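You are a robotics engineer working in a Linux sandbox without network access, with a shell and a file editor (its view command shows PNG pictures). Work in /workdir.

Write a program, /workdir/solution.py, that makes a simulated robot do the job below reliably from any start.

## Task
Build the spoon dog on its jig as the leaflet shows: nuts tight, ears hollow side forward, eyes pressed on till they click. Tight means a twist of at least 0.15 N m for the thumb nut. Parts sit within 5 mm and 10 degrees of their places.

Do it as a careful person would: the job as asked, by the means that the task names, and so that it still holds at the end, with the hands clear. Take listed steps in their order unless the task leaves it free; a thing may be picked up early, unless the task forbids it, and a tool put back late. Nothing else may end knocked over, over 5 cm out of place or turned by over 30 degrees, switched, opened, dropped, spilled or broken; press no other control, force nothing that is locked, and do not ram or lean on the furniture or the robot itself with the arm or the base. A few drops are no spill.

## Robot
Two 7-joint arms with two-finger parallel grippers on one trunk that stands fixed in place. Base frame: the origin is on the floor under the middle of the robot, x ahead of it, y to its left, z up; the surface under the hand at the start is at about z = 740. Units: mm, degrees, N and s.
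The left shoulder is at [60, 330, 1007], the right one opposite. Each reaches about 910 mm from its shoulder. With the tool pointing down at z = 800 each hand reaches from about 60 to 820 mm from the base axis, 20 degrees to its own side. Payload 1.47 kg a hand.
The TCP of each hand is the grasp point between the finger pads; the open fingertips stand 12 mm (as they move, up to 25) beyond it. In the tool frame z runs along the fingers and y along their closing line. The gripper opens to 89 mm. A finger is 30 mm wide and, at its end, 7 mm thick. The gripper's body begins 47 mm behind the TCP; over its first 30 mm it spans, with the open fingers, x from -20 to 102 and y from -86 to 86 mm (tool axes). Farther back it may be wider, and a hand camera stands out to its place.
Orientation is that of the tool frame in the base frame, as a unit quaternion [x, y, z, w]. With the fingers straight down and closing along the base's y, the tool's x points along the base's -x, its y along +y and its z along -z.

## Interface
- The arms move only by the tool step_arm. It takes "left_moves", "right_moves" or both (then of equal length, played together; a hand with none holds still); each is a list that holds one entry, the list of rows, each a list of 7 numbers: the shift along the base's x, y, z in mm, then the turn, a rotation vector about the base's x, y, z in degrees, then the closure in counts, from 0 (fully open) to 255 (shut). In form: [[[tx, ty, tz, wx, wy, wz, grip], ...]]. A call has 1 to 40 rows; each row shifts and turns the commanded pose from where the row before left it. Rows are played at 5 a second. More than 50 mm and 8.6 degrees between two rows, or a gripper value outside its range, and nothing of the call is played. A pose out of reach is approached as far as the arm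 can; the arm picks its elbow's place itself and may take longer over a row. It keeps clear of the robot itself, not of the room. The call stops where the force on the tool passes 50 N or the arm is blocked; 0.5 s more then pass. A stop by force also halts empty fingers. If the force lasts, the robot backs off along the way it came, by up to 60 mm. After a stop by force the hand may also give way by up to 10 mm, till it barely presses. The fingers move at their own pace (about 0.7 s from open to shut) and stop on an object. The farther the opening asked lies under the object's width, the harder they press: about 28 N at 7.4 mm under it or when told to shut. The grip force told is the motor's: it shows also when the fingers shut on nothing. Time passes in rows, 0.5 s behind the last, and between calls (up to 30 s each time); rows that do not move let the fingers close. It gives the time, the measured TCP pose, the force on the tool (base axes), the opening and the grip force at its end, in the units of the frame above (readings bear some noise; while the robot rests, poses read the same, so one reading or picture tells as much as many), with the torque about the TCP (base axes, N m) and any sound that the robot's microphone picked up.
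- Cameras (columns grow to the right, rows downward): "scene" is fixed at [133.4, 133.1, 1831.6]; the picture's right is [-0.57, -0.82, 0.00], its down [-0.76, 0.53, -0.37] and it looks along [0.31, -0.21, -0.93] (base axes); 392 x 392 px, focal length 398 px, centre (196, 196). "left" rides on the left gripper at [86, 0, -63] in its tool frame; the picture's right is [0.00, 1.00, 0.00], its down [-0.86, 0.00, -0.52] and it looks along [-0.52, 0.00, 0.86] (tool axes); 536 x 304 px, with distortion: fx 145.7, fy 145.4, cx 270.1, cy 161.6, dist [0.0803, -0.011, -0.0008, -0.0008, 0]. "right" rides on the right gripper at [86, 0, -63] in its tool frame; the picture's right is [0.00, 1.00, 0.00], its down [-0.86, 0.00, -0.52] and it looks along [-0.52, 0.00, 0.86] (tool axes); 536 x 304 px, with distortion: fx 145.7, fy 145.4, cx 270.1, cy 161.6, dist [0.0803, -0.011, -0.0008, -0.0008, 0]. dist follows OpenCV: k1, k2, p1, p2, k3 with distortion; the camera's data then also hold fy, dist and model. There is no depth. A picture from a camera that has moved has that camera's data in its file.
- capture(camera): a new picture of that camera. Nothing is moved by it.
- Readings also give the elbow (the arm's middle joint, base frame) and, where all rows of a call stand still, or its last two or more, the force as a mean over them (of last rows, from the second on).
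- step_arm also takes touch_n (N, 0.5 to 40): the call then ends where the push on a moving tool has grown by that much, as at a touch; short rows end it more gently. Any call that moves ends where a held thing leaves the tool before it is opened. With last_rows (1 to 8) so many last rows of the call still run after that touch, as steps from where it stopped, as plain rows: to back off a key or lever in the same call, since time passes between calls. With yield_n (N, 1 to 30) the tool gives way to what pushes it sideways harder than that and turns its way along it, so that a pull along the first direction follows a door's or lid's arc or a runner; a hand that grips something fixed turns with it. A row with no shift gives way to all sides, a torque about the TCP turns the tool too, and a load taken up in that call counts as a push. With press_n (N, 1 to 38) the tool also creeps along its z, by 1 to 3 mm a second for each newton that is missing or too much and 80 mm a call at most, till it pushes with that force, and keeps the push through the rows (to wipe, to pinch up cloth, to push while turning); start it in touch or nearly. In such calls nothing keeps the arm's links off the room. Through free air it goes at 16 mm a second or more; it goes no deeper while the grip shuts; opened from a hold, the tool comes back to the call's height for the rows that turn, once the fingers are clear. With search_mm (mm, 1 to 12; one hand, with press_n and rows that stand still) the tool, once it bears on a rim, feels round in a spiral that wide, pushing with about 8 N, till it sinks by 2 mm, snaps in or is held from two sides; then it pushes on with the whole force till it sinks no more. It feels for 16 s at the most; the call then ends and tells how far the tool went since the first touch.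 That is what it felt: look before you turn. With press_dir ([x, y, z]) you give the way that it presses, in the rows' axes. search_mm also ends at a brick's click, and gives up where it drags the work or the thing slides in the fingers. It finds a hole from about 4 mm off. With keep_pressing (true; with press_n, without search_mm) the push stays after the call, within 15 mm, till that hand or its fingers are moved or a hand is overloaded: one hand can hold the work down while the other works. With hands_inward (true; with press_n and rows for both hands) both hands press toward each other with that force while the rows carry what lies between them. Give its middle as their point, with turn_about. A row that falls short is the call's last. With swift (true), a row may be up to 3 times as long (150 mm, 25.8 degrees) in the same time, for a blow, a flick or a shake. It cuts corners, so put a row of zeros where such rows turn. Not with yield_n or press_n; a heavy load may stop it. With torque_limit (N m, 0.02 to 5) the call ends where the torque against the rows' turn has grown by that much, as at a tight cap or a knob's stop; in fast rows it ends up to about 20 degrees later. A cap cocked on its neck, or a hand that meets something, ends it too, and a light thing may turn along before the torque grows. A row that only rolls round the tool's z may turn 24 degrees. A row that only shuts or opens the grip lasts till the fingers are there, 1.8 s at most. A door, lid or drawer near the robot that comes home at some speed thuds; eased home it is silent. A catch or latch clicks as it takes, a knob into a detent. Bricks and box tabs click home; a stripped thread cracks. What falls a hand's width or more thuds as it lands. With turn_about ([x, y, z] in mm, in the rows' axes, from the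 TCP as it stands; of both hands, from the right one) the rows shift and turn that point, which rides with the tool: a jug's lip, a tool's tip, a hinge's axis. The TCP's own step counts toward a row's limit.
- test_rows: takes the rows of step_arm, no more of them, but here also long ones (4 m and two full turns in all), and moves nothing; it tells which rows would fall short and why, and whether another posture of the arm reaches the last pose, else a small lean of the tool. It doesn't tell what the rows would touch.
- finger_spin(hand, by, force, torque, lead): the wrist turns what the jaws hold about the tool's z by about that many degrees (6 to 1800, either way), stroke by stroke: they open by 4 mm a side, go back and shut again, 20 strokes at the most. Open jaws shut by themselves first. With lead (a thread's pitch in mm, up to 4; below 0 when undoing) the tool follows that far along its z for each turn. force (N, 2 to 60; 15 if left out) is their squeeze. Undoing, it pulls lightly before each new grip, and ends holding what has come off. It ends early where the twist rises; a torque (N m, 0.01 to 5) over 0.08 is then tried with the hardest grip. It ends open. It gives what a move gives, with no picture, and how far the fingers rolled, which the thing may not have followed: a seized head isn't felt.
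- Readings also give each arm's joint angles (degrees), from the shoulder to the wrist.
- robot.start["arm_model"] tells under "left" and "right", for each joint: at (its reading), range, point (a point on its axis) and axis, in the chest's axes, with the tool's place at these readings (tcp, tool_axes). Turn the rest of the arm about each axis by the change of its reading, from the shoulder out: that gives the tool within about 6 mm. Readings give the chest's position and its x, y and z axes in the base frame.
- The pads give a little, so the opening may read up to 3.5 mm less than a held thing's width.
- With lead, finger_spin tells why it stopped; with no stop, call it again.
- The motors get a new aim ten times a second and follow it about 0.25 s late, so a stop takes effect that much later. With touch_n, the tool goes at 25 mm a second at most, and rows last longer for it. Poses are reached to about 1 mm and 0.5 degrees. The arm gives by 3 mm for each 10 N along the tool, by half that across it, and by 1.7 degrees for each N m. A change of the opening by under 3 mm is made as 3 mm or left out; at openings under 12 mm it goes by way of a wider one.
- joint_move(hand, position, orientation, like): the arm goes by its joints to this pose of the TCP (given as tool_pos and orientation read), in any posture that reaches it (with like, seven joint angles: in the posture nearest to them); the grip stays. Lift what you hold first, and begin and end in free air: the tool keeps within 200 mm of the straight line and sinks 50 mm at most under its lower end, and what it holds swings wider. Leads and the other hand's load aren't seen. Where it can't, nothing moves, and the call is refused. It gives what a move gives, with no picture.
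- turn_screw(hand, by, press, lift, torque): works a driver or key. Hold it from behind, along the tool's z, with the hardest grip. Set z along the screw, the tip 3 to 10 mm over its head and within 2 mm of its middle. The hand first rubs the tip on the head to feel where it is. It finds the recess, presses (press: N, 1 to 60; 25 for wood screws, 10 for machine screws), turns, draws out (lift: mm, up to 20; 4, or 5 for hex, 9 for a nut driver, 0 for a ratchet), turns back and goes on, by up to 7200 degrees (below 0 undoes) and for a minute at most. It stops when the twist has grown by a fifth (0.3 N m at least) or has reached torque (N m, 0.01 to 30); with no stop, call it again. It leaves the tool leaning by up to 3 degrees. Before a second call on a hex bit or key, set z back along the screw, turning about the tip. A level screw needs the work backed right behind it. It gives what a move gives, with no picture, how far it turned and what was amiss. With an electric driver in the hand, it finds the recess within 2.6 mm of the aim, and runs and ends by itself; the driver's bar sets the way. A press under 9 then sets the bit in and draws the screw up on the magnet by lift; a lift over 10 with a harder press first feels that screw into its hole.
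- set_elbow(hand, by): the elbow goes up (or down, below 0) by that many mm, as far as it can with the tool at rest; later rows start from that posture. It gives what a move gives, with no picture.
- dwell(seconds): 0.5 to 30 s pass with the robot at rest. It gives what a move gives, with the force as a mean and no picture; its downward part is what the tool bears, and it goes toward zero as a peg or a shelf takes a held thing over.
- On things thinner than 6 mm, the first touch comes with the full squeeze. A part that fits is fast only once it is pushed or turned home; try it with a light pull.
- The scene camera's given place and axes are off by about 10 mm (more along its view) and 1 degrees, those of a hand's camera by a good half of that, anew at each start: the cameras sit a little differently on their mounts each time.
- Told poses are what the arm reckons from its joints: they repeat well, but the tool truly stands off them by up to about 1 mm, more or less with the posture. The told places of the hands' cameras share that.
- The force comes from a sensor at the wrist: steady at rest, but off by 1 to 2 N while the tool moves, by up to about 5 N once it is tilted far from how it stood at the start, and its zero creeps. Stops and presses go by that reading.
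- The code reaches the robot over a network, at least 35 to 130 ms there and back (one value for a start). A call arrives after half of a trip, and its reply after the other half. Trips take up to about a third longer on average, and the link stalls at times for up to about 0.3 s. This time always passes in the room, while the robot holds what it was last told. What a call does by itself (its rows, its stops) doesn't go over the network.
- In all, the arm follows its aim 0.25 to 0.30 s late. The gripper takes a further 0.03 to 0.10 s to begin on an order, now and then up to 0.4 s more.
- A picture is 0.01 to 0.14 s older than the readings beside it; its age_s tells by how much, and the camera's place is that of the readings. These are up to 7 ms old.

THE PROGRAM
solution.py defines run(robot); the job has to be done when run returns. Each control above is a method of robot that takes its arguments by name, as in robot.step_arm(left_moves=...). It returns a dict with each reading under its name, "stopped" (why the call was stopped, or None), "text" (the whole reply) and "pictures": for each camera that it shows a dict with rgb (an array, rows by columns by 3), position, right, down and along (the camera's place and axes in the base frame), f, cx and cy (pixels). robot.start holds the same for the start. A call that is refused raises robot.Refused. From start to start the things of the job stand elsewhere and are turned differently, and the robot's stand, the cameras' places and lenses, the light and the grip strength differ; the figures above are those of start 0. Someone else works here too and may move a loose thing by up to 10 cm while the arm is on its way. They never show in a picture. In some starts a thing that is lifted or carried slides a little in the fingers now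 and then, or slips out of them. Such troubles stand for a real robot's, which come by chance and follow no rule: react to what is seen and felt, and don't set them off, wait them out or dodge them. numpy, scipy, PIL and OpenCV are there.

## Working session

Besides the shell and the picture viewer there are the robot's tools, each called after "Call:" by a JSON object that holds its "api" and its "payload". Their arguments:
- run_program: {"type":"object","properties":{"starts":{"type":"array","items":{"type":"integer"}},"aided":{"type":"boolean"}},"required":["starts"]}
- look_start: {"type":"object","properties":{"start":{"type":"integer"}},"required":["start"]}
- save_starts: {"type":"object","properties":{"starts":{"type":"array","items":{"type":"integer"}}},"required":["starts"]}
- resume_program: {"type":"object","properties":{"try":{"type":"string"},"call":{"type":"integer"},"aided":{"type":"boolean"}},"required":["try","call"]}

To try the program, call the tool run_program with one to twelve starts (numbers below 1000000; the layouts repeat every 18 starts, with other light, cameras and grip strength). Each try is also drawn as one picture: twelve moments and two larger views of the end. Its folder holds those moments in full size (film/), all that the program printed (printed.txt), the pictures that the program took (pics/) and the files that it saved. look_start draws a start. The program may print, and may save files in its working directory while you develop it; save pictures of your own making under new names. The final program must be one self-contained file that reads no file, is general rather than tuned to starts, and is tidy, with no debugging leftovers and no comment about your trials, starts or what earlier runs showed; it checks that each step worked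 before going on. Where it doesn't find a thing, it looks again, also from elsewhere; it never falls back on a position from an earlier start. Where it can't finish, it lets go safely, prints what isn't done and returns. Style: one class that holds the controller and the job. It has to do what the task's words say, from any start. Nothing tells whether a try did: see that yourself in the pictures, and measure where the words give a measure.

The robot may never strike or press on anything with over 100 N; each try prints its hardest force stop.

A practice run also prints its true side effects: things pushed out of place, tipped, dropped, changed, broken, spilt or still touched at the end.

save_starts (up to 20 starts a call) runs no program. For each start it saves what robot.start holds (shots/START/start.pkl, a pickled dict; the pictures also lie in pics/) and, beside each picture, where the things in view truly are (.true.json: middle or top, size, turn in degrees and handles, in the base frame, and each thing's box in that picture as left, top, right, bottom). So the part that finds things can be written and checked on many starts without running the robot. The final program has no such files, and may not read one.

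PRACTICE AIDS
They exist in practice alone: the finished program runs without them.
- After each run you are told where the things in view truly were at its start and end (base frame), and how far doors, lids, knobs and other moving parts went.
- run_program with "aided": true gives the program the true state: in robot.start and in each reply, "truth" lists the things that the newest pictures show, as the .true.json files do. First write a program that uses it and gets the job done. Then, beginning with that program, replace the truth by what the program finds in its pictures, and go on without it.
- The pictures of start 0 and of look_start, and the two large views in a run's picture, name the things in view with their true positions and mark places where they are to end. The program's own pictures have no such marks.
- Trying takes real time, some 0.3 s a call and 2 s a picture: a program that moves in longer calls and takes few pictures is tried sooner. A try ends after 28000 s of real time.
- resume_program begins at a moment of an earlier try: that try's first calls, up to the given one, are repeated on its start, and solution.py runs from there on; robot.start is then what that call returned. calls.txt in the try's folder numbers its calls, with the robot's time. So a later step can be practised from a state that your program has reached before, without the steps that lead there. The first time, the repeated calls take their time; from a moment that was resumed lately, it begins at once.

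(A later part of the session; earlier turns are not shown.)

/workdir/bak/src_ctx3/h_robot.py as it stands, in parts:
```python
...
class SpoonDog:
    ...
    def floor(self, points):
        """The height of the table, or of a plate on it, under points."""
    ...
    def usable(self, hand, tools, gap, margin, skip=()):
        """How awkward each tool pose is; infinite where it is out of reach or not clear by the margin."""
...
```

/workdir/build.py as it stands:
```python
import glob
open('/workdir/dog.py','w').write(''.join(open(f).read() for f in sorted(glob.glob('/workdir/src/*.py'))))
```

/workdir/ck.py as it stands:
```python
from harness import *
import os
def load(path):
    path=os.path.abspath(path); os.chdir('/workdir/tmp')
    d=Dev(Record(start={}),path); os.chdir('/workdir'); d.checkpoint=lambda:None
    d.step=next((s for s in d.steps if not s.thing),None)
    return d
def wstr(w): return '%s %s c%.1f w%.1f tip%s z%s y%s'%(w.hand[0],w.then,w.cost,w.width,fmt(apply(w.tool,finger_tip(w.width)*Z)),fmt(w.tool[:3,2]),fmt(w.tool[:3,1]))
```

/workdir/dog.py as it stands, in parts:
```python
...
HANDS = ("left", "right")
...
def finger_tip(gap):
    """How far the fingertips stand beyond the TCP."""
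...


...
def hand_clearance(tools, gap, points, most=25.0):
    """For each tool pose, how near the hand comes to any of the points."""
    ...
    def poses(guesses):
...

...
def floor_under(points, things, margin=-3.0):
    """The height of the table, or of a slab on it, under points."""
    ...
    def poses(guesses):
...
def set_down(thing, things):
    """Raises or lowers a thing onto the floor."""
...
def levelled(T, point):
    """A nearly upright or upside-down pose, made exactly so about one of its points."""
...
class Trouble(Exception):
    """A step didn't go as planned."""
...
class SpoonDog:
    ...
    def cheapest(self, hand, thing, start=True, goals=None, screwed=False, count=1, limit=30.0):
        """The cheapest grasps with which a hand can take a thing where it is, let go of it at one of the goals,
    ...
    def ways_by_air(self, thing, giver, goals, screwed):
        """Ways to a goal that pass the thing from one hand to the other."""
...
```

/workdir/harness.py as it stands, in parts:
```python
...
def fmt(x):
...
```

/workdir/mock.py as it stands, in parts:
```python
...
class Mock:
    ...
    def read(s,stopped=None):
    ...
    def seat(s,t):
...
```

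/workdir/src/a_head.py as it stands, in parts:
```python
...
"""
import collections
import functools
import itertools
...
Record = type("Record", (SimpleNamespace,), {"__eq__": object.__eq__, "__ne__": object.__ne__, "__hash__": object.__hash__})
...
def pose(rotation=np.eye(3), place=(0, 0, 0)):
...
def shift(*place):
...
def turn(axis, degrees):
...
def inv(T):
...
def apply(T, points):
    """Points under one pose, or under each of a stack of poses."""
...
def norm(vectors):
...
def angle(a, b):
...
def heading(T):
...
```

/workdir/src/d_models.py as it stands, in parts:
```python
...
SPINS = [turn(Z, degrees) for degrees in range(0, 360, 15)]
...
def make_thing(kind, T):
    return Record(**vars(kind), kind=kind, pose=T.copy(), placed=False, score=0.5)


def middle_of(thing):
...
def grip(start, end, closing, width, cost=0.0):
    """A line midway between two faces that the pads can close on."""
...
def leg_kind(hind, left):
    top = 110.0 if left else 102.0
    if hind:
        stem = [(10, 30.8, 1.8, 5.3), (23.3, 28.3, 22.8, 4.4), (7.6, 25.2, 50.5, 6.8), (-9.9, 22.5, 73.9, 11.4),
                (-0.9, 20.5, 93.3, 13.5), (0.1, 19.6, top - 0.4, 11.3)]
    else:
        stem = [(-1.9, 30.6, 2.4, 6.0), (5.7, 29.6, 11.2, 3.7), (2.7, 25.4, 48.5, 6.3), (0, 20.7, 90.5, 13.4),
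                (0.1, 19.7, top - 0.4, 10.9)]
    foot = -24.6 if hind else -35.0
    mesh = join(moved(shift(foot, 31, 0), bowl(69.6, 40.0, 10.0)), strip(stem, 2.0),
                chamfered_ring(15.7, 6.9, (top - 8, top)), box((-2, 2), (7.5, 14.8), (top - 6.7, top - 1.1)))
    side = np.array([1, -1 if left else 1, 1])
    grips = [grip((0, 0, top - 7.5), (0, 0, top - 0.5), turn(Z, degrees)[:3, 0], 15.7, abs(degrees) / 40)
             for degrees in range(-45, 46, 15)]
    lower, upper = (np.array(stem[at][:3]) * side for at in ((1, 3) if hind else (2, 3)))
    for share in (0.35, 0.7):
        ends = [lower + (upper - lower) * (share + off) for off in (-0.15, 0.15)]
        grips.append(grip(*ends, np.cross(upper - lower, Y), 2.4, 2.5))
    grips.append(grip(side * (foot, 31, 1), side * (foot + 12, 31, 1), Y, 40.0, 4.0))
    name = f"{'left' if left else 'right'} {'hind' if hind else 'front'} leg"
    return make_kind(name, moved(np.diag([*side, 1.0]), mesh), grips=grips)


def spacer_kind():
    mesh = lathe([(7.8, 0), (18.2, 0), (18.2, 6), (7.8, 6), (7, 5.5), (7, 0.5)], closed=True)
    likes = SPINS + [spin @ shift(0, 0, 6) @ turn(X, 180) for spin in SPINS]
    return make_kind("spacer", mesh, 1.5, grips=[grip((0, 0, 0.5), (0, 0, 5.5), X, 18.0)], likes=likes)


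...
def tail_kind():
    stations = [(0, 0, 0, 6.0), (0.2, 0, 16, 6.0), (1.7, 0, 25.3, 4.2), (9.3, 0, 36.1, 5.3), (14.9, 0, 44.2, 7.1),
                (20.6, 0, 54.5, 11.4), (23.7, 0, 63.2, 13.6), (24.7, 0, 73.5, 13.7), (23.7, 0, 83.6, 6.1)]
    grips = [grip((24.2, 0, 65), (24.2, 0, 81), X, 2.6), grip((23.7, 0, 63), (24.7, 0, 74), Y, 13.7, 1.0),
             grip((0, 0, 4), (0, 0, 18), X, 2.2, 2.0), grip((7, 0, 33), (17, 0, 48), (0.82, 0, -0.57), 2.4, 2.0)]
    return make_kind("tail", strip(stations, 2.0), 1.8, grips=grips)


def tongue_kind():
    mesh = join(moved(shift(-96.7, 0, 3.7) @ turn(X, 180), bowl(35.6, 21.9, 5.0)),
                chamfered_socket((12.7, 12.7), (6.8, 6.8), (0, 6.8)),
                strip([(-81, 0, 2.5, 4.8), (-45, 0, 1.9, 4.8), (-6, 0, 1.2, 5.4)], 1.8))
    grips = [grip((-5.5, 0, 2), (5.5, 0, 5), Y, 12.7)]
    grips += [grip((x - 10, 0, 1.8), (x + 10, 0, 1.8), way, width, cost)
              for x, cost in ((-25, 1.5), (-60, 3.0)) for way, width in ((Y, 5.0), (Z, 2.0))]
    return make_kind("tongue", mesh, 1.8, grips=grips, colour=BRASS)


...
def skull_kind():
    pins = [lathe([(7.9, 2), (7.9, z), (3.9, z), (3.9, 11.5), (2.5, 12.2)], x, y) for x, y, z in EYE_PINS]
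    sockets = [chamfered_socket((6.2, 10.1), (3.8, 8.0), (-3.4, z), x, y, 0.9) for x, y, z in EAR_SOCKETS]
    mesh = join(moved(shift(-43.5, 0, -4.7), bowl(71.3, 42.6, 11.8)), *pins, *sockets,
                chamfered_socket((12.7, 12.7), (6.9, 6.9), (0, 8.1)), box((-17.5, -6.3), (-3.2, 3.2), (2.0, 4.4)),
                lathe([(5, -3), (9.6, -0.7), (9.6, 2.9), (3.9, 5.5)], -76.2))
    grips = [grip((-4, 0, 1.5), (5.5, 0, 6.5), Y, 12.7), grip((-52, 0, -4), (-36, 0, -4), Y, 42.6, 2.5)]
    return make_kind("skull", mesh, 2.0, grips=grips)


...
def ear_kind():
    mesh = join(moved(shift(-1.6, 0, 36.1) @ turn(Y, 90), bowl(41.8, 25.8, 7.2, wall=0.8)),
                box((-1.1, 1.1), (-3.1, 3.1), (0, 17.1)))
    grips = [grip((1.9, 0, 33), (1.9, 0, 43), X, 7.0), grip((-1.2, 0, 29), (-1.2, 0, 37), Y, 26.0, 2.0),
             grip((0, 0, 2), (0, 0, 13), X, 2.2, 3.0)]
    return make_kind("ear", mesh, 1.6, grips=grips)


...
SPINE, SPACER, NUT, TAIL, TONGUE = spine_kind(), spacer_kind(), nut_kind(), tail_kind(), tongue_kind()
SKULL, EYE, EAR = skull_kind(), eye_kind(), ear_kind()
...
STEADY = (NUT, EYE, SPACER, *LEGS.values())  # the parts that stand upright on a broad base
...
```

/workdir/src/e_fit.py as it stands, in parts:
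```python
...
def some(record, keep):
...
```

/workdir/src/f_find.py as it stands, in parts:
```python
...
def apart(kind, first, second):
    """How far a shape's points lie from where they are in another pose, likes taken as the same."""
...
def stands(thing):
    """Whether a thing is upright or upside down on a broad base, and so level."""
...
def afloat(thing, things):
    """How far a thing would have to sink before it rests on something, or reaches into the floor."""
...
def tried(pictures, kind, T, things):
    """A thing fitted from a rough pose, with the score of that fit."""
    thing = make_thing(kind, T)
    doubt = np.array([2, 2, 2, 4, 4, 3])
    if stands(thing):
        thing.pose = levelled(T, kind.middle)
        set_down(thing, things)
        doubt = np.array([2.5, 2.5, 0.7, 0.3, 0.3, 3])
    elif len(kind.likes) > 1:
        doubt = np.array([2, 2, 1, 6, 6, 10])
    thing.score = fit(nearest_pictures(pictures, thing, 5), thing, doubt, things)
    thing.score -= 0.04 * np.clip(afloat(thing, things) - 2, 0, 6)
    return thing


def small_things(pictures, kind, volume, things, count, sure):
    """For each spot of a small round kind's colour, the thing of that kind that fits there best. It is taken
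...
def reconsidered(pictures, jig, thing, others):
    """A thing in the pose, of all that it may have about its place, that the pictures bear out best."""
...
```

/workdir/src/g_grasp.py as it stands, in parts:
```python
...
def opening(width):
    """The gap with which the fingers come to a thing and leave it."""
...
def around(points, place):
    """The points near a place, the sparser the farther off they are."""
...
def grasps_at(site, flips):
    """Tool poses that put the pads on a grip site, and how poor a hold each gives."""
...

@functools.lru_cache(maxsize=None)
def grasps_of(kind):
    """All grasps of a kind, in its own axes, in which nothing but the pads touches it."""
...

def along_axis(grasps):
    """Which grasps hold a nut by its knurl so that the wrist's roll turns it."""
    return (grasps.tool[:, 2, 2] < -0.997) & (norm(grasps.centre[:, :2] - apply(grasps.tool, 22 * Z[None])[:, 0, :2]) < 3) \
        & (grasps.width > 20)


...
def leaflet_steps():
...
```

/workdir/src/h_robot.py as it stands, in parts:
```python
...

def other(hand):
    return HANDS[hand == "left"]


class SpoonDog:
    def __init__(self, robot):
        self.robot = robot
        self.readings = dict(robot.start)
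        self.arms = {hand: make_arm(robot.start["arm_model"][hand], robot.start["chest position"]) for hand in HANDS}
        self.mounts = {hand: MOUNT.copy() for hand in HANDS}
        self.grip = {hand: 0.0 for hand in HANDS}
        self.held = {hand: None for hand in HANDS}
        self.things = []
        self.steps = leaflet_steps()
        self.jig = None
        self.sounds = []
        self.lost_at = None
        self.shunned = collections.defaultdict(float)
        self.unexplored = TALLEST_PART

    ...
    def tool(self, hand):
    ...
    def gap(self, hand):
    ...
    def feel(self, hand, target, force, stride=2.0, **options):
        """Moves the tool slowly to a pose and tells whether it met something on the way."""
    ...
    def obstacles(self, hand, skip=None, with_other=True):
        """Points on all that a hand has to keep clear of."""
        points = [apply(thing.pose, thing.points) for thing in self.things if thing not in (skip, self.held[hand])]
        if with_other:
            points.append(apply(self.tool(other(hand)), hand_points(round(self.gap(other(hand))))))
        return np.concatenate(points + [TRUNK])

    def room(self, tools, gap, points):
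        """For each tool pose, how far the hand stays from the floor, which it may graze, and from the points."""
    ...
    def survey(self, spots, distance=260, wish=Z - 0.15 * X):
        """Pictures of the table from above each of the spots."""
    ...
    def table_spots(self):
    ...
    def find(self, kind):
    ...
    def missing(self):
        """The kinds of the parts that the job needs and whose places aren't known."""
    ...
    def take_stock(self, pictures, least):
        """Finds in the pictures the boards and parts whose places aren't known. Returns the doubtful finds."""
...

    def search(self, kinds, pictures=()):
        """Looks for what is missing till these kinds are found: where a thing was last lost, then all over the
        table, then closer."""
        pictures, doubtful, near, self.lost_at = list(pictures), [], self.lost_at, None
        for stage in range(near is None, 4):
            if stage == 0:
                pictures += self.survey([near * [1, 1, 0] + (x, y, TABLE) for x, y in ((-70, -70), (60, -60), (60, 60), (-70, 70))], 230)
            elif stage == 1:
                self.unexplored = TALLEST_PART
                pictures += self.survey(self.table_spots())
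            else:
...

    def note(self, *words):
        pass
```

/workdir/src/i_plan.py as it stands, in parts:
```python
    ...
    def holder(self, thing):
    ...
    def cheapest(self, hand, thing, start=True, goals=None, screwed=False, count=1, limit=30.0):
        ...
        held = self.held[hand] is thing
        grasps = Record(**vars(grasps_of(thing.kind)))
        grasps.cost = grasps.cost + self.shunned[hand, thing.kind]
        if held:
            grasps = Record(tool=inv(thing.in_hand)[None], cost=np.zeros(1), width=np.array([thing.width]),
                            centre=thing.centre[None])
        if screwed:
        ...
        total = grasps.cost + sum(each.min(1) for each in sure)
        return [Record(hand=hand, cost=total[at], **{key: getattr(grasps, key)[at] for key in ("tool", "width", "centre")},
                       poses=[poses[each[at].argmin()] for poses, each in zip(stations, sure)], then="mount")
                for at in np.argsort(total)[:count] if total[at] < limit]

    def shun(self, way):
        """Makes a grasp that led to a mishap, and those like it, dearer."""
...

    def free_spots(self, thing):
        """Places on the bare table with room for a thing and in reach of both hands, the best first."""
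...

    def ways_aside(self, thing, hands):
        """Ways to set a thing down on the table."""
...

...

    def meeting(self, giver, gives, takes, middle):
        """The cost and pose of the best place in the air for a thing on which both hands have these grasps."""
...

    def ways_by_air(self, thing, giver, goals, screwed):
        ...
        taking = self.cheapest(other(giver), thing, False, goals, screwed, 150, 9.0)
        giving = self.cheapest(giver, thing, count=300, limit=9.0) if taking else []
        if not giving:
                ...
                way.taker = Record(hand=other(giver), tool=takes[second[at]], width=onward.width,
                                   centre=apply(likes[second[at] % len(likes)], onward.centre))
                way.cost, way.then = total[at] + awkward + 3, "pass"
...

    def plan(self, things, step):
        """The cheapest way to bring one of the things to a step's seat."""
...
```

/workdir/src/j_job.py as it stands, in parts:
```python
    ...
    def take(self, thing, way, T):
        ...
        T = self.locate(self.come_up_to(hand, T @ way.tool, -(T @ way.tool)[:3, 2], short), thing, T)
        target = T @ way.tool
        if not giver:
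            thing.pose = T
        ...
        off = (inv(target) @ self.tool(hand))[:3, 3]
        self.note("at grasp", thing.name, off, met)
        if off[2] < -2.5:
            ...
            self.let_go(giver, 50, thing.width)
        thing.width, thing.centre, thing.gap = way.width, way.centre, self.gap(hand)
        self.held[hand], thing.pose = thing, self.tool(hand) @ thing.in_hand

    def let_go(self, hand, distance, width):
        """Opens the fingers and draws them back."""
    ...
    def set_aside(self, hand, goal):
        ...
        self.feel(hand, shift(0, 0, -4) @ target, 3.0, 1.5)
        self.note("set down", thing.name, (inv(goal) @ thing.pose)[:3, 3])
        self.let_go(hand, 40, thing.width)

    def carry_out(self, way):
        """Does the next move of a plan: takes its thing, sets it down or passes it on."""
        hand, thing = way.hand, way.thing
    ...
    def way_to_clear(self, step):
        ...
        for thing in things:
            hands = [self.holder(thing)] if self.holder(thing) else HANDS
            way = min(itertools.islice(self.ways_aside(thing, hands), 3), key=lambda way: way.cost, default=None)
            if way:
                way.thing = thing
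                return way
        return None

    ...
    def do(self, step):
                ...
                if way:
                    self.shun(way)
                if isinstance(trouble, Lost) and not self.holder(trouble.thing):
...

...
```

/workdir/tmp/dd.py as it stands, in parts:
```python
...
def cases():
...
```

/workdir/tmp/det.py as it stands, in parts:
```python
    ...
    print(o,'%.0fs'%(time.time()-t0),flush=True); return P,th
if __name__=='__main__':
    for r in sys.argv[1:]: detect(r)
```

```bash
cd /workdir && export OPENBLAS_NUM_THREADS=1 OMP_NUM_THREADS=1; python3 - <<'E'
import re
def sub(f,a,b,n=1):
    s=open(f).read(); assert s.count(a)>=1,(f,a); open(f,'w').write(s.replace(a,b) if n==0 else s.replace(a,b,n))
s=open('src/g_grasp.py').read()
a=s.index('@functools.lru_cache(maxsize=None)\ndef grasps_of'); b=s.index('def along_axis')
s=s[:a]+'''def usable(kind, site, tools, cost):
    """Those of the grasps on a site in which nothing but the pads touches the thing."""
    points = around(kind.points, site.line.mean(0))
    clear = hand_clearance(tools, site.width + 4, points, 2.0)
    tools, cost = tools[clear > 0.9], (cost + 1.5 * (2 - clear))[clear > 0.9]
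    free = np.min([hand_clearance(tools @ shift(0, 0, -back), opening(site.width), points, 2.0)
                   for back in (0, 12, 26)], 0) > 1.5
    return Record(tool=tools[free], cost=cost[free], width=np.full(free.sum(), site.width),
                  centre=np.tile(site.line.mean(0), (free.sum(), 1)))


def together(records):
    return Record(**{key: np.concatenate([getattr(each, key) for each in records]) for key in vars(records[0])})


@functools.lru_cache(maxsize=None)
def grasps_of(kind):
    """The grasps of a kind, in its own axes."""
    return together([usable(kind, site, *grasps_at(site, 1 if len(kind.likes) > 1 else 2)) for site in kind.grips])


def over_floor(tool, width, things):
    """The tool pose next to this one with the fingers straight down and their tips just over the floor."""
    tips = apply(tool, np.array([(x, y * (opening(width) / 2 + 7), finger_tip(width)) for x in (-15, 15) for y in (-1, 1)]))
    height = floor_under(tips, things).max() + 0.45 + max(finger_tip(width), finger_tip(opening(width)))
    return shift(*tips.mean(0)[:2], height) @ turn(Z, heading(tool)) @ turn(X, 180)


def low_grasps(thing, things):
    """More grasps for a thing where it lies flat: with the fingertips on the floor."""
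    for site in thing.grips:
        closing, line = thing.pose[:3, :3] @ site.closing, apply(thing.pose, site.line)
        if abs(closing[2]) < 0.3 and (line[:, 2] - floor_under(line, things)).mean() < 6:
            start = shift(line.mean(0)) @ turn(Z, np.degrees(np.arctan2(closing[1], closing[0])) + 90) @ turn(X, 180)
            sides = np.repeat([0, -7, 7, -11.5, 11.5], 2)
            tools = [over_floor(start @ turn(Z, 180 * number) @ shift(side, 0, 0), site.width, things)
                     for number, side in enumerate(sides)]
            if (apply(inv(tools[0]), line)[:, 2] < finger_tip(site.width) + 0.2).mean() > 0.6:
                yield usable(thing.kind, site, inv(thing.pose) @ np.array(tools), site.cost + 2.5 + (sides / 16) ** 2)


'''+s[b:]
open('src/g_grasp.py','w').write(s)
sub('src/i_plan.py','''        grasps = Record(**vars(grasps_of(thing.kind)))
        grasps.cost = grasps.cost + self.shunned[hand, thing.kind]
''','''        grasps = together([grasps_of(thing.kind), *(low_grasps(thing, self.things) if start and not held else ())])
        for way in self.shunned:
            if way.hand == hand and way.thing.kind is thing.kind:
                grasps.cost += 1.5 * ((norm(grasps.centre - way.centre) + np.abs(grasps.width - way.width) < 1)
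                                      & (angle(grasps.tool[:, :3, 2], way.tool[:3, 2]) < 20))
''')
s=open('src/i_plan.py').read()
a=s.index('    def shun(self'); b=s.index('    def free_spots'); open('src/i_plan.py','w').write(s[:a]+s[b:])
sub('src/h_robot.py','collections.defaultdict(float)','[]')
sub('src/a_head.py','import collections\n','')
sub('src/j_job.py','self.shun(way)','self.shunned.append(way)')
sub('src/d_models.py','''    grips.append(grip(side * (foot''','''    grips.append(grip(upper - 5 * Z, upper + 5 * Z, X, 13.4, 3.0))
    grips.append(grip((-6, 0, top - 4), (6, 0, top - 4), Z, 8.0, 2.0))
    grips.append(grip(side * (foot''')
sub('src/d_models.py','''grip((7, 0, 33), (17, 0, 48), (0.82, 0, -0.57), 2.4, 2.0)]''','''grip((7, 0, 33), (17, 0, 48), (0.82, 0, -0.57), 2.4, 2.0),
             grip((0, 0, 2), (0, 0, 15), Y, 6.0, 2.5)]''')
sub('src/d_models.py','''             grip((0, 0, 2), (0, 0, 13), X, 2.2, 3.0)]''','''             grip((0, 0, 2), (0, 0, 13), X, 2.2, 3.0), grip((0, 0, 1), (0, 0, 12), Y, 6.2, 2.5)]''')
sub('src/d_models.py','''    grips = [grip((-5.5, 0, 2), (5.5, 0, 5), Y, 12.7)]''','''    grips = [grip((-5.5, 0, 2), (5.5, 0, 5), Y, 12.7), grip((0, -5, 3.4), (0, 5, 3.4), Z, 6.8, 2.0)]''')
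sub('src/d_models.py','''grip((-52, 0, -4), (-36, 0, -4), Y, 42.6, 2.5)]''','''grip((-52, 0, -4), (-36, 0, -4), Y, 42.6, 2.5),
             grip((0, -5, 4), (0, 5, 4), Z, 8.1, 2.0)]''')
E
python3 build.py
cat > tmp/p1.py <<'E'
from ck import *
import glob
def world(s,idx):
    c=sorted(glob.glob(f'/workdir/runs/015_start{s}/c*.pkl'),key=lambda f:int(f.split('/c')[-1][:-4]))[0]
    d=load(c); d.note=lambda *w:None
    for st in d.steps[:idx]:
        t=[t for t in d.things if t.kind is st.kind and not t.placed]
        if not t: t=[make_thing(st.kind,np.eye(4))]; d.things+=t
        t=t[0]; t.pose=d.find(st.support).pose@st.seat; t.placed=True; st.thing=t
    return d
def case(seed,idx,rest):
    rng=np.random.default_rng(seed*1000+idx*10+rest); s=[0,2,3,4,5,7,9,10][rng.integers(8)]; d=world(s,idx); st=d.steps[idx]
    for t in [t for t in d.things if t.kind is st.kind and not t.placed]: d.things.remove(t)
    t=make_thing(st.kind,np.eye(4)); tree=cKDTree(np.concatenate([apply(e.pose,e.points) for e in d.things]))
    while 1:
        t.pose=turn(Z,rng.uniform(0,360))@st.kind.rests[rest]
        t.pose[:2,3]+=d.jig.pose[:2,3]+[rng.uniform(-230,220),rng.uniform(-440,420)]-middle_of(t)[:2]; t.pose[2,3]+=740
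        set_down(t,d.things); P=apply(t.pose,t.points); f=floor_under(P,d.things,-1)
        if np.ptp(f)==0 and tree.query(P[P[:,2]>f+4] if (P[:,2]>f+4).any() else P+4*Z)[0].min()>3 and not (P[:,0]>d.jig.pose[0,3]+110).any()&(abs(P[:,1]-d.jig.pose[1,3])<230).any(): break
    d.things.append(t); return s,d,st,t
def chain(d,st,t):
    out=[]
    for _ in range(8):
        try: w=d.plan([t],st)
        except Trouble as e: return out+['NOWAY']
        if not d.holder(t):
            out.append('%s%.0f(w%.0f)'%(w.hand[0],w.cost,w.width)); t.in_hand=inv(w.tool); t.width,t.centre=w.width,w.centre; d.held[w.hand]=t; t.pose=shift(0,0,45)@w.poses[0]
        elif w.then=='mount': return out+['M%.0f'%w.cost]
        elif w.then=='set down': out.append('S'); d.held[w.hand]=None; t.pose=w.poses[-1].copy(); set_down(t,d.things)
        else: out.append('P(w%.0f)'%w.taker.width); d.held[w.hand]=None; k=w.taker; d.held[k.hand]=t; t.in_hand=inv(k.tool); t.width,t.centre=k.width,k.centre; t.pose=w.meeting
    return out+['LOOP']
IDX=[0,1,4,5,7,9,10,11,13,15]
if __name__=='__main__':
    seed=int(sys.argv[1])
    for idx in eval(sys.argv[2]) if len(sys.argv)>2 else IDX:
        kind=leaflet_steps()[idx].kind
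        for r in range(0 if kind in STEADY else 1,len(kind.rests)-6*(kind is SPINE)):
            s,d,st,t=case(seed,idx,r); t0=time.time(); m=middle_of(t); c=chain(d,st,t)
            print((seed,idx,r),kind.name,'up',fmt(kind.rests[r][2,:3]),'s%d'%s,fmt(m),*c,'%.0fs'%(time.time()-t0),flush=True)
E
(./py tmp/p1.py 1 > tmp/o1.txt 2>&1 &) ; timeout 570 ./py tmp/p1.py 2 > tmp/o2.txt 2>&1; cat tmp/o1.txt; grep -c . tmp/o2.txt; grep "NOWAY\|LOOP\|Err" tmp/o2.txt
```

```text
(1, 0, 1) spine up [0.0 1.0 0.3] s10 [526 253 757] l13(w3) P(w6) M1 7s
(1, 0, 2) spine up [0.0 -1.0 0.3] s5 [707 -263 757] r6(w6) M2 1s
(1, 1, 0) right front leg up [0.0 0.0 1.0] s7 [702 607 791] l4(w16) M1 3s
(1, 1, 1) right front leg up [0.1 -1.0 -0.3] s3 [460 99.3 754] r10(w16) P(w13) M1 11s
(1, 1, 2) right front leg up [-0.0 1.0 0.2] s7 [443 570 771] l11(w16) S l3(w16) M1 11s
(1, 4, 0) left hind leg up [0.0 0.0 1.0] s3 [764 377 795] l5(w16) M1 3s
(1, 4, 1) left hind leg up [-0.0 1.0 -0.2] s10 [521 283 756] l11(w16) S l5(w16) M1 7s
(1, 4, 2) left hind leg up [-0.2 -1.0 0.2] s9 [690 333 762] l10(w13) M2 6s
(1, 5, 0) spacer up [0.0 0.0 1.0] s3 [839 -264 743] r8(w18) M3 1s
(1, 5, 1) spacer up [-0.7 -0.7 0.0] s0 [378 -224 759] NOWAY 22s
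(1, 7, 0) nut up [0.0 0.0 1.0] s2 [384 212 749] l0(w23) M0 2s
(1, 7, 1) nut up [0.0 0.0 -1.0] s7 [394 582 759] NOWAY 1s
(1, 7, 2) nut up [0.1 0.9 0.5] s9 [521 -267 750] r7(w23) S l0(w23) M0 14s
(1, 7, 3) nut up [0.5 0.9 0.0] s4 [601 399 761] NOWAY 1s
(1, 9, 1) tail up [-0.9 0.0 0.4] s5 [581 -323 744] r12(w6) P(w3) M0 3s
(1, 9, 2) tail up [0.2 1.0 -0.0] s10 [472 353 745] l15(w2) P(w3) M1 1s
(1, 9, 3) tail up [0.2 -1.0 -0.0] s9 [702 -395 745] r14(w2) P(w14) M0 2s
(1, 9, 4) tail up [0.5 0.8 -0.2] s7 [366 445 755] NOWAY 2s
(1, 9, 5) tail up [0.5 -0.8 -0.2] s0 [550 388 755] NOWAY 1s
(1, 9, 6) tail up [0.9 -0.0 -0.4] s5 [449 452 755] l10(w6) P(w3) M0 2s
(1, 10, 1) tongue up [0.0 0.0 -1.0] s2 [392 244 743] r16(w5) P(w13) M2 4s
(1, 10, 2) tongue up [-0.0 -1.0 0.0] s4 [448 262 749] r14(w2) P(w13) M2 2s
(1, 11, 1) skull up [0.2 0.0 -1.0] s9 [473 -250 749] r13(w43) P(w13) M1 6s
(1, 11, 2) skull up [0.1 -1.0 -0.1] s2 [450 139 761] r15(w8) P(w43) M2 3s
(1, 11, 3) skull up [0.2 1.0 -0.2] s9 [649 -359 760] r15(w8) P(w43) M2 3s
(1, 13, 0) eye up [0.0 0.0 1.0] s5 [682 411 747] l3(w12) M0 1s
(1, 13, 1) eye up [0.5 -0.9 0.0] s3 [634 -293 746] NOWAY 4s
(1, 13, 2) eye up [0.0 -0.3 -0.9] s9 [456 422 756] l14(w12) P(w12) M1 9s
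(1, 15, 1) ear up [1.0 0.0 0.0] s7 [383 350 743] NOWAY 5s
(1, 15, 2) ear up [-1.0 0.0 0.1] s9 [481 -324 743] r13(w26) P(w7) M1 3s
30
(2, 7, 0) nut up [0.0 0.0 1.0] s5 [578 116 761] NOWAY 17s
(2, 7, 2) nut up [0.1 0.9 0.5] s7 [561 67.0 762] NOWAY 9s
(2, 9, 4) tail up [0.5 0.8 -0.2] s9 [466 -208 745] NOWAY 2s
(2, 9, 5) tail up [0.5 -0.8 -0.2] s2 [582 265 745] NOWAY 1s
(2, 11, 1) skull up [0.2 0.0 -1.0] s10 [856 553 749] NOWAY 3s
(2, 13, 1) eye up [0.5 -0.9 0.0] s4 [722 236 746] NOWAY 3s
(2, 13, 2) eye up [0.0 -0.3 -0.9] s10 [602 643 756] NOWAY 3s
```

```bash
cd /workdir && export OPENBLAS_NUM_THREADS=1 OMP_NUM_THREADS=1; cat > tmp/p2.py <<'E'
from p1 import *
for c in eval(sys.argv[1]):
    s,d,st,t=case(*c); goals=d.find(st.support).pose@st.seat@st.kind.likes; o=''
    for h in HANDS:
        w=d.cheapest(h,t,count=300); m=d.cheapest(h,t,False,goals,st.finish=='screw',300)
        o+=' | %s take n%d %s mount n%d %s'%(h[0],len(w),'c%.1f w%.0f'%(w[0].cost,w[0].width) if w else '',len(m),'c%.1f'%m[0].cost if m else '')
    near=min((cKDTree(apply(e.pose,e.points)).query(apply(t.pose,t.points))[0].min(),e.name) for e in d.things if e is not t)
    print(c,t.name,o,'near %.0f %s'%near,'low',sum(len(g.cost) for g in low_grasps(t,d.things)))
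E
./py tmp/p2.py "[(1,5,1),(1,7,1),(1,7,3),(1,9,4),(1,9,5),(1,13,1),(1,15,1),(2,7,0),(2,7,2),(2,9,4),(2,9,5),(2,11,1),(2,13,1),(2,13,2)]"
```

```text
(1, 5, 1) spacer  | l take n0  mount n60 c3.8 | r take n0  mount n60 c3.8 near 9 fittings board low 0
(1, 7, 1) nut  | l take n61 c1.8 w23 mount n6 c0.3 | r take n0  mount n0  near 34 tongue low 10
(1, 7, 3) nut  | l take n97 c0.5 w23 mount n6 c0.3 | r take n0  mount n0  near 25 tongue low 0
(1, 9, 4) tail  | l take n0  mount n300 c0.9 | r take n0  mount n300 c0.9 near 11 skull low 0
(1, 9, 5) tail  | l take n0  mount n300 c0.9 | r take n0  mount n300 c0.9 near 19 spoon board low 0
(1, 13, 1) eye  | l take n2 c5.1 w12 mount n59 c2.9 | r take n46 c1.1 w12 mount n10 c3.6 near 116 fittings board low 0
(1, 15, 1) ear  | l take n4 c7.6 w6 mount n300 c0.3 | r take n0  mount n112 c3.0 near 88 spoon board low 4
(2, 7, 0) nut  | l take n0  mount n6 c0.3 | r take n0  mount n6 c0.3 near 3 right front leg low 0
(2, 7, 2) nut  | l take n14 c0.7 w23 mount n6 c0.3 | r take n38 c0.7 w23 mount n0  near 10 right hind leg low 0
(2, 9, 4) tail  | l take n0  mount n300 c1.3 | r take n0  mount n300 c0.9 near 58 fittings board low 0
(2, 9, 5) tail  | l take n0  mount n300 c0.9 | r take n0  mount n300 c0.9 near 44 spoon board low 0
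(2, 11, 1) skull  | l take n0  mount n50 c3.1 | r take n0  mount n0  near 64 leaflet low 0
(2, 13, 1) eye  | l take n0  mount n61 c2.9 | r take n0  mount n4 c5.0 near 12 leaflet low 0
(2, 13, 2) eye  | l take n116 c0.4 w12 mount n73 c2.5 | r take n0  mount n0  near 90 spoon board low 0
```

```bash
cd /workdir && export OPENBLAS_NUM_THREADS=1 OMP_NUM_THREADS=1; cat > tmp/p3.py <<'E'
from p1 import *
s,d,st,t=case(1,15,1); goals=d.find(st.support).pose@st.seat@st.kind.likes
g=d.cheapest('left',t,count=300); k=d.cheapest('right',t,False,goals,False,150,9.)
for w in g: print(wstr(w))
for w in k[::12]: print(wstr(w))
for w in d.ways_by_air(t,'left',goals,False): print(wstr(w))
from dd import cases
for s,i,D in cases(): print(D['kind'],D['truth']['tilt'],end='; ')
E
./py tmp/p3.py
```

```text
l mount c7.6 w6.2 tip[-0.9 0.0 -5.0] z[-1.0 0.0 -0.0] y[0.0 1.0 0.0]
l mount c7.6 w6.2 tip[-0.9 0.0 -0.5] z[-1.0 0.0 -0.0] y[0.0 1.0 0.0]
l mount c7.8 w6.2 tip[-1.0 0.0 -0.5] z[-1.0 0.0 -0.0] y[0.0 1.0 0.0]
l mount c8.5 w6.2 tip[-1.0 0.0 -5.0] z[-1.0 0.0 -0.0] y[0.0 1.0 0.0]
r mount c3.0 w26.0 tip[-4.2 0.0 27.8] z[-0.5 0.0 -0.9] y[0.0 1.0 0.0]
r mount c3.5 w26.0 tip[-14.8 0.0 23.5] z[-0.5 0.0 -0.9] y[0.0 1.0 0.0]
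r mount c4.0 w26.0 tip[-15.7 0.0 31.0] z[-0.5 0.0 -0.9] y[0.0 1.0 0.0]
r mount c4.5 w26.0 tip[-8.3 0.0 34.8] z[-0.5 0.0 -0.9] y[0.0 1.0 0.0]
r mount c4.9 w26.0 tip[-19.9 0.0 30.5] z[-0.7 0.0 -0.7] y[0.0 -1.0 0.0]
r mount c5.3 w26.0 tip[-7.6 0.0 36.5] z[-0.7 0.0 -0.7] y[0.0 -1.0 0.0]
r mount c5.8 w26.0 tip[-5.5 0.0 30.5] z[-0.9 0.0 -0.5] y[0.0 -1.0 0.0]
r mount c6.2 w26.0 tip[-6.9 0.0 37.2] z[-0.7 0.0 -0.7] y[0.0 1.0 0.0]
r mount c7.0 w26.0 tip[-6.9 0.0 38.7] z[-1.0 0.0 -0.3] y[0.0 1.0 0.0]
r mount c8.3 w26.0 tip[-2.1 0.0 32.5] z[-0.9 0.0 -0.5] y[0.0 1.0 0.0]
tail 70; ear 74; tongue 180; skull 0; eye 0; spacer 0; nut 90; right front leg 104; left hind leg 80; ear 103; right hind leg 104; tail 70; ear 81; tongue 176; skull 0; eye 0; spacer 180; nut 0; right front leg 79; left hind leg 103; ear 81; left front leg 105; tail 70; ear 82; tongue 2; skull 12; eye 90; spacer 0; nut 180; right front leg 75; left hind leg 103; ear 90; right hind leg 71; left front leg 80; 
```

```bash
cd /workdir && export OPENBLAS_NUM_THREADS=1 OMP_NUM_THREADS=1; cat > ed.py <<'E'
def sub(f,a,b):
    f='/workdir/src/'+f; s=open(f).read(); assert s.count(a)==1,(f,s.count(a),a); open(f,'w').write(s.replace(a,b))
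def between(f,a,b,new):
    f='/workdir/src/'+f; s=open(f).read(); i=s.index(a); j=s.index(b,i+1) if b else len(s); open(f,'w').write(s[:i]+new+s[j:])
E
python3 - <<'E'
from ed import *
sub('g_grasp.py','def usable(kind, site, tools, cost):','def usable(kind, site, tools, cost, low=False):')
sub('g_grasp.py','''                  centre=np.tile(site.line.mean(0), (free.sum(), 1)))''','''                  centre=np.tile(site.line.mean(0), (free.sum(), 1)), low=np.full(free.sum(), low))''')
sub('g_grasp.py','site.cost + 2.5 + (sides / 16) ** 2)','site.cost + 2 + (sides / 16) ** 2, True)')
sub('g_grasp.py','        if abs(closing[2]) < 0.3 and (line','        if len(thing.likes) == 1 and abs(closing[2]) < 0.3 and (line')
sub('i_plan.py','''                            centre=thing.centre[None])''','''                            centre=thing.centre[None], low=np.zeros(1, bool))''')
sub('i_plan.py','''        return [Record(hand=hand, cost=total[at], **{key: getattr(grasps, key)[at] for key in ("tool", "width", "centre")},
                       poses=[poses[each[at].argmin()] for poses, each in zip(stations, sure)], then="mount")
''','''        grasps.cost = total
        return [Record(**vars(some(grasps, at)), hand=hand, thing=thing, then="mount",
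                       poses=[poses[each[at].argmin()] for poses, each in zip(stations, sure)])
''')
between('i_plan.py','    def ways_aside','    def meeting','''    def hands_for(self, thing):
        return [self.holder(thing)] if self.holder(thing) else HANDS

    def places_aside(self, thing, rests):
        """For each free spot on the table, the poses in which a thing may be left there."""
        for spot in self.free_spots(thing):
            yield np.array([shift(spot + Z) @ spin @ shift(-apply(rest, thing.middle) * [1, 1, 0]) @ rest
                            for rest in rests for spin in SPINS[::2]])

    def ways_aside(self, thing, rests):
        """Ways to set a thing down on the table in one of these resting poses."""
        for goals, hand in itertools.product(self.places_aside(thing, rests), self.hands_for(thing)):
            for way in self.cheapest(hand, thing, goals=goals):
                way.then = "set down"
                yield way

    def ways_by_table(self, thing, rests, goals, screwed, changes):
        """Ways to a goal that set the thing down and take it anew, with that many more changes of grasp."""
        for way in self.ways_aside(thing, rests):
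            lying = make_thing(thing.kind, way.poses[-1])
            if thing.kind in STEADY and lying.pose[2, 2] > 0.9:
                lying.pose = levelled(lying.pose, thing.middle)
            set_down(lying, self.things)
            self.things[self.things.index(thing)] = lying
            way.cost += 3 + min((each.cost for each in self.ways(lying, goals, screwed, changes)), default=np.inf)
            self.things[self.things.index(lying)] = thing
            yield way

''')
sub('i_plan.py','''                                   centre=apply(likes[second[at] % len(likes)], onward.centre))''','''                                   centre=apply(likes[second[at] % len(likes)], onward.centre), low=False)''')
sub('i_plan.py','count=300, limit=9.0)','count=300, limit=12.0)')
between('i_plan.py','    def plan(self',None,'''    def ways(self, thing, goals, screwed, changes):
        """Ways to bring a thing to one of the goals with that many changes of grasp."""
        hands, steady = self.hands_for(thing), thing.kind in STEADY
        if changes == 0:
            return [way for hand in hands for way in self.cheapest(hand, thing, True, goals, screwed)]
        if changes == 1:
            ways = [way for hand in hands for way in self.ways_by_air(thing, hand, goals, screwed)]
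            count = 4 * (steady or not any(np.isfinite(way.cost) for way in ways))
            return ways + list(itertools.islice(self.ways_by_table(thing, usual_rests(thing), goals, screwed, 0), count))
        ways = [way for aside in itertools.islice(self.places_aside(thing, thing.rests[:1]), int(steady))
                for hand in hands for way in self.ways_by_air(thing, hand, aside, False)]
        for rest in thing.rests[1:4]:
            if not any(np.isfinite(way.cost) for way in ways):
                ways += itertools.islice(self.ways_by_table(thing, [rest], goals, screwed, 1), 1)
        return ways

    def plan(self, things, step):
        """The cheapest way to bring one of the things to a step's seat. A hold in which mounting has failed
        is soon given up."""
        goals, ways = self.find(step.support).pose @ step.seat @ step.kind.likes, []
        for changes, good, fair in ((0, 3, 16 if self.holder(things[0]) else 9), (1, 14, np.inf), (2, np.inf, np.inf)):
            for thing in things:
                for way in self.ways(thing, goals, step.finish == "screw", changes):
                    way.cost += 8 * thing.misses * (changes == 0)
                    ways.append(way)
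                if min((way.cost for way in ways), default=np.inf) < good:
                    break
            best = min(ways, key=lambda way: way.cost, default=None)
            if best and best.cost < fair:
                return best
        raise Trouble(f"no way to bring the {step.name} to its place")
''')
sub('d_models.py','placed=False, score=0.5)','placed=False, score=0.5, misses=0)')
sub('g_grasp.py','def along_axis','''def usual_rests(thing):
    """The poses in which a thing is best set down. One with a round foot may lean, as it rights itself."""
    if thing.kind in (NUT, EYE) and thing.pose[2, 2] < 0.9:
        return [np.eye(4)] + [shift(0, 0, 1.7) @ turn(X, 15) @ spin for spin in SPINS[::3]]
    return thing.rests[:1] if thing.kind in STEADY else thing.rests[1:3]


def along_axis''')
sub('d_models.py','grips=[grip((0, 0, 0.5), (0, 0, 5.5), X, 18.0)], likes=likes)','grips=[grip((0, 0, 0.5), (0, 0, 5.5), X, 18.0)], likes=likes)')
sub('j_job.py','''            hands = [self.holder(thing)] if self.holder(thing) else HANDS
            way = min(itertools.islice(self.ways_aside(thing, hands), 3), key=lambda way: way.cost, default=None)
            if way:
                way.thing = thing
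                return way
''','''            for rests in (usual_rests(thing), thing.rests):
                ways = list(itertools.islice(self.ways_aside(thing, rests), 3))
                if ways:
                    return min(ways, key=lambda way: way.cost)
''')
E
grep -n "def some" -A3 src/e_fit.py; python3 build.py
cat > tmp/p4.py <<'E'
from p1 import *
for c in eval(sys.argv[1]):
    s,d,st,t=case(*c); t0=time.time(); print(c,t.name,*chain(d,st,t),'%.0fs'%(time.time()-t0),flush=True)
E
timeout 560 ./py tmp/p4.py "[(1,7,1),(1,7,3),(1,13,1),(1,15,1),(2,7,2),(2,13,2),(1,5,1)]"
```

```text
110:def some(record, keep):
111-    return Record(**{key: value[keep] for key, value in vars(record).items()})
112-
113-
(1, 7, 1) nut l13(w14) P(w23) S l0(w23) M0 12s
(1, 7, 3) nut l7(w23) S l1(w23) M0 5s
(1, 13, 1) eye NOWAY 7s
(1, 15, 1) ear l23(w6) S r12(w6) P(w7) M0 20s
(2, 7, 2) nut l9(w23) S r5(w23) S l1(w23) M0 47s
(2, 13, 2) eye l13(w12) P(w12) S l3(w12) M1 10s
(1, 5, 1) spacer NOWAY 24s
```

```bash
cd /workdir && export OPENBLAS_NUM_THREADS=1 OMP_NUM_THREADS=1; cat > tmp/p3.py <<'E'
from p1 import *
s,d,st,t=case(1,13,1); goals=d.find(st.support).pose@st.seat@st.kind.likes
g=d.cheapest('right',t,count=300); print(fmt(t.rests[1][2,:3]),sorted({round(angle(w.tool[:3,2],-Z)) for w in g}))
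for tilt in (0,15,30):
    rests=[shift(0,0,5.8*np.sin(np.radians(tilt)))@turn(X,tilt)@sp for sp in SPINS[::3]]
    G=next(d.places_aside(t,rests)); k=d.cheapest('right',t,False,G,False,300); print(tilt,sorted({round(angle(w.tool[:3,2],-Z)) for w in k}))
    print([wstr(w) for w in itertools.islice(d.ways_aside(t,rests),1)])
print(sorted({round(angle(T[:3,2],-Z)) for T in grasps_of(EYE).tool}), len(grasps_of(EYE).tool))
s,d,st,t=case(1,5,1); print(fmt(t.pose[:3,2]), [(e.name,fmt(middle_of(e)-middle_of(t))) for e in d.things if norm(middle_of(e)-middle_of(t))<70])
E
./py tmp/p3.py
```

```text
[0.5 -0.9 0.0] [45, 60, 75, 90, 105, 120]
0 [0, 15, 30, 45, 60]
[]
15 [0, 15, 30, 45, 60, 75]
[]
30 [0, 15, 30, 45, 60, 75, 90]
['r set down c5.8 w11.6 tip[0.0 3.0 15.7] z[0.0 1.0 -0.0] y[1.0 0.0 0.0]']
[0, 15, 30, 45, 60, 75, 90, 105, 120, 135, 150, 165, 180] 635
[-0.4 0.9 0.0] [('fittings board', '[-6.9 -46.2 -8.6]'), ('ear', '[22.5 49.3 20.0]'), ('ear', '[22.6 -1.0 20.8]'), ('spacer', '[0.0 0.0 0.0]')]
```

```bash
cd /workdir && export OPENBLAS_NUM_THREADS=1 OMP_NUM_THREADS=1; python3 - <<'E'
from ed import *
sub('g_grasp.py','''        return [np.eye(4)] + [shift(0, 0, 1.7) @ turn(X, 15) @ spin for spin in SPINS[::3]]''','''        leans = (15, 30) if thing.kind is EYE else (15,)
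        return [np.eye(4)] + [shift(0, 0, lean / 10) @ turn(X, lean) @ spin for lean in leans for spin in SPINS[::3]]''')
# fitted things rest on the floor
sub('f_find.py','''    thing.score -= 0.04 * np.clip(afloat(thing, things) - 2, 0, 6)
''','''    thing.score -= 0.04 * np.clip(afloat(thing, things) - 2, 0, 6)
    points = apply(thing.pose, thing.points)
    height = (points[:, 2] - floor_under(points, things, 2.0)).min()
    thing.pose[2, 3] -= height * (height < 2)
''')
between('h_robot.py','    def search(self','    def note','''    def look_closely(self, thing):
        """Takes a thing's pose anew from close by, whichever way up it lies."""
        pictures = []
        for wish in SLANTS:
            pictures += self.survey([middle_of(thing)], 130, wish)
        if pictures:
            seen = reconsidered(pictures, self.jig, thing, [each for each in self.things if each is not thing])
            self.note("closely", thing.name, thing.score, seen.score, middle_of(seen), "up", seen.pose[2, :3], "moved", apart(thing.kind, thing.pose, seen.pose))
            thing.pose, thing.score = seen.pose, seen.score

    def search(self, kinds, pictures=(), near=None):
        """Looks for what is missing till these kinds are found: near a place if one is given, then all over the
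        table, then closer."""
        pictures, doubtful = list(pictures), []
        for stage in range(near is None, 4):
            if stage == 0:
                corners = ((-70, -70), (60, -60), (60, 60), (-70, 70))
                pictures += self.survey([near * [1, 1, 0] + (x, y, TABLE) for x, y in corners], 230)
            elif stage == 1:
                self.unexplored = TALLEST_PART
                pictures += self.survey(self.table_spots())
            else:
                for wish in SLANTS:
                    pictures += self.survey([middle_of(thing) for thing in doubtful[:3]], 130, wish)
            doubtful = self.take_stock(pictures, 0.4 if stage < 3 else 0.27)
            self.unexplored = 0.0
            if not set(kinds) & set(self.missing()):
                return

''')
sub('h_robot.py','''def other(hand):''','''SLANTS = ((-0.7, 0.5, 1), (-0.2, -0.8, 1), (0.3, 0.3, 1))  # three sides from which to look at a thing


def other(hand):''')
sub('h_robot.py','        self.lost_at = None\n','        self.lost = []\n')
sub('h_robot.py','''        points = [apply(thing.pose, thing.points) for thing in self.things if thing not in (skip, self.held[hand])]
''','''        points = [apply(thing.pose, thing.points) for thing in self.things + self.lost
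                  if thing not in (skip, self.held[hand])]
''')
# take
between('j_job.py','        target = T @ way.tool\n','        self.note("at grasp"','''        target = over_floor(T @ way.tool, way.width, self.things) if way.low else T @ way.tool
        if not giver:
            thing.pose = T
            if self.room(target[None], opening(way.width), around(self.obstacles(hand, thing), target[:3, 3]))[0] < -0.7:
                raise Trouble(f"no room for the fingers at the {thing.name}")
        self.line(hand, target @ shift(0, 0, 5 - short), stride=5.0)
        met = self.feel(hand, target @ shift(0, 0, 2.5), 3.0, 1.5) if way.low else self.feel(hand, target, 5.0, 4.0)
        off = (inv(target) @ self.tool(hand))[:3, 3]
''')
sub('j_job.py','thing.width, thing.centre, thing.gap = way.width, way.centre, self.gap(hand)','thing.width, thing.centre, thing.gap, thing.misses = way.width, way.centre, self.gap(hand), 0')
sub('j_job.py','''        self.let_go(hand, 40, thing.width)
''','''        self.let_go(hand, 40, thing.width)
        if not (stands(thing) and thing.pose[2, 2] > 0):
            self.look_closely(thing)
''')
E
sed -n 200,235p src/e_fit.py; sed -n 60,90p src/e_fit.py | head -5; python3 stat.py 015 | tail -25
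```

```text
def pooled(groups):
    return Record(offset=np.concatenate([marks.offset for marks in groups]),
                  strength=np.concatenate([marks.strength for marks in groups]),
                  weight=np.concatenate([np.where(marks.rim | marks.painted, 1.0, 0.5) for marks in groups]))


def fit(pictures, body, doubt, others=(), axes=None, rounds=3, search=True):
    """Moves a body onto its edges in the pictures. `doubt` is how far off it may be, as shifts and turns
    (degrees) in `axes`, a pose that stands at the body's middle unless it is given. Returns the share of
    its edges that the pictures bear out."""
    axes = shift(apply(body.pose, body.middle)) if axes is None else axes
    doubt = np.concatenate([doubt[:3], np.radians(doubt[3:])])
    drift, score, body.marks = np.zeros(6), 0.0, 0
    others = [each for each in others if each is not body and norm(middle_of(each) - middle_of(body)) < 110 + 1.7 * (each.radius + body.radius)]
    for turn_number in range(rounds if pictures else 0):
        wide = search and turn_number == 0
        swing = 2 * (doubt[:3].max() + doubt[3:].max() * body.radius) if wide else 0
        nearest = min(norm(camera(picture)[:3, 3] - axes[:3, 3]) for picture in pictures)
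        reach = int(np.clip(swing * 170 / nearest, 3, 16))
        groups = [(picture, observe(picture, body, screens(picture, [body, *others]), reach)) for picture in pictures]
        groups = [(picture, marks) for picture, marks in groups if marks is not None]
        if not groups:
            return 0.0
        found = pooled([marks for _, marks in groups])
        body.marks = len(found.weight)
        jacobian = np.vstack([leverage(marks, inv(camera(picture)) @ axes) for picture, marks in groups])
        step = best_guess(found, jacobian, doubt) if wide else np.zeros(6)
        step = settle(found, jacobian, doubt, drift, step, (1.2, 1.0, 0.8, 0.7, 0.6, 0.6))
        body.pose = axes @ twist(step) @ inv(axes) @ body.pose
        axes, drift = axes @ shift(step[:3]), drift + step
        score = (agreement(found, jacobian @ step).max(1) * found.weight).sum() / (found.weight.sum() + 5)
    return float(score)


def climb(merit, doubt, count=1500, rounds=6):
    """The best of ever closer random guesses about zero; `merit` rates a stack of them."""

def sample(image, spots, how=cv2.INTER_LINEAR):
    spots = np.asarray(spots, np.float32)
    return cv2.remap(image, spots[..., 0], spots[..., 1], how, borderMode=cv2.BORDER_REPLICATE)

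015_start0 spi:5.9!SLIP spi:5.9? RFL:16.1 RHL:14.7 LFL:16.1 LHL:14.7!SLIP LHL:14.7 LHL:14.7!SLIP LHL:15.0? LHL:14.7 spa:17.5 spa:18.9 nut:23.4 nut:23.1 tai:3.1!SLIP?
015_start10 spi:2.9<0.1 -0.4 0.1|2.0 3.8 2.1> spi:12.2 RFL:15.8 RHL:14.8!SLIP RHL:14.8 LFL:2.5 LHL:15.8!SLIP?
015_start2 nut:24.1 spi:6.1 spi:11.2 RFL:15.8 RHL:14.8? LFL:14.8 LHL:15.8 spa:17.6 spa:18.7 nut:24.1 nut:24.1 tai:3.2 ton:13.0 sku:13.0 nut:23.8 eye:11.9? eye:11.9 eye:11.9? eye:11.9? eye:11.9 ear:6.8?
015_start3 spi:12.7 RFL:14.8 RHL:15.2 LFL:14.8 LHL:16.0 spa:17.7 spa:18.8 nut:23.9 nut:23.9 tai:3.2 ton:13.1 sku:12.7 nut:23.6 nut:23.9 eye:12.0? eye:12.0? eye:12.0? eye:12.0?!SLIP?
015_start4 spi:3.2 spi:6.1?
015_start5 nut:23.5 nut:24.0 spi:11.1<0.4 -0.1 1.4|-0.2 7.0 -0.1> RFL:15.7 RHL:14.9 LFL:14.9<-1.2 0.1 -1.2|0.9 -3.3 -0.7> LHL:15.1 spa:17.6<-4.8 -0.0 4.5|-0.7 -5.6 -0.8>?
015_start7 spi:11.2<0.3 -0.2 0.3|1.7 -4.9 0.2> RFL:15.7 RHL:14.8 eye:12.1 LFL:14.8 LHL:14.8 spa:17.6 spa:18.7 nut:23.6 nut:23.9 tai:3.2<-0.5 1.8 -0.5|-0.2 0.1 -0.5> ton:5.9 sku:12.8 nut:23.9 eye:12.1 eye:12.1 ear:6.8? ear:6.8
015_start9 nut:23.8 eye:11.9 spi:6.1 RFL:15.5 RHL:14.8 LFL:15.5?
```

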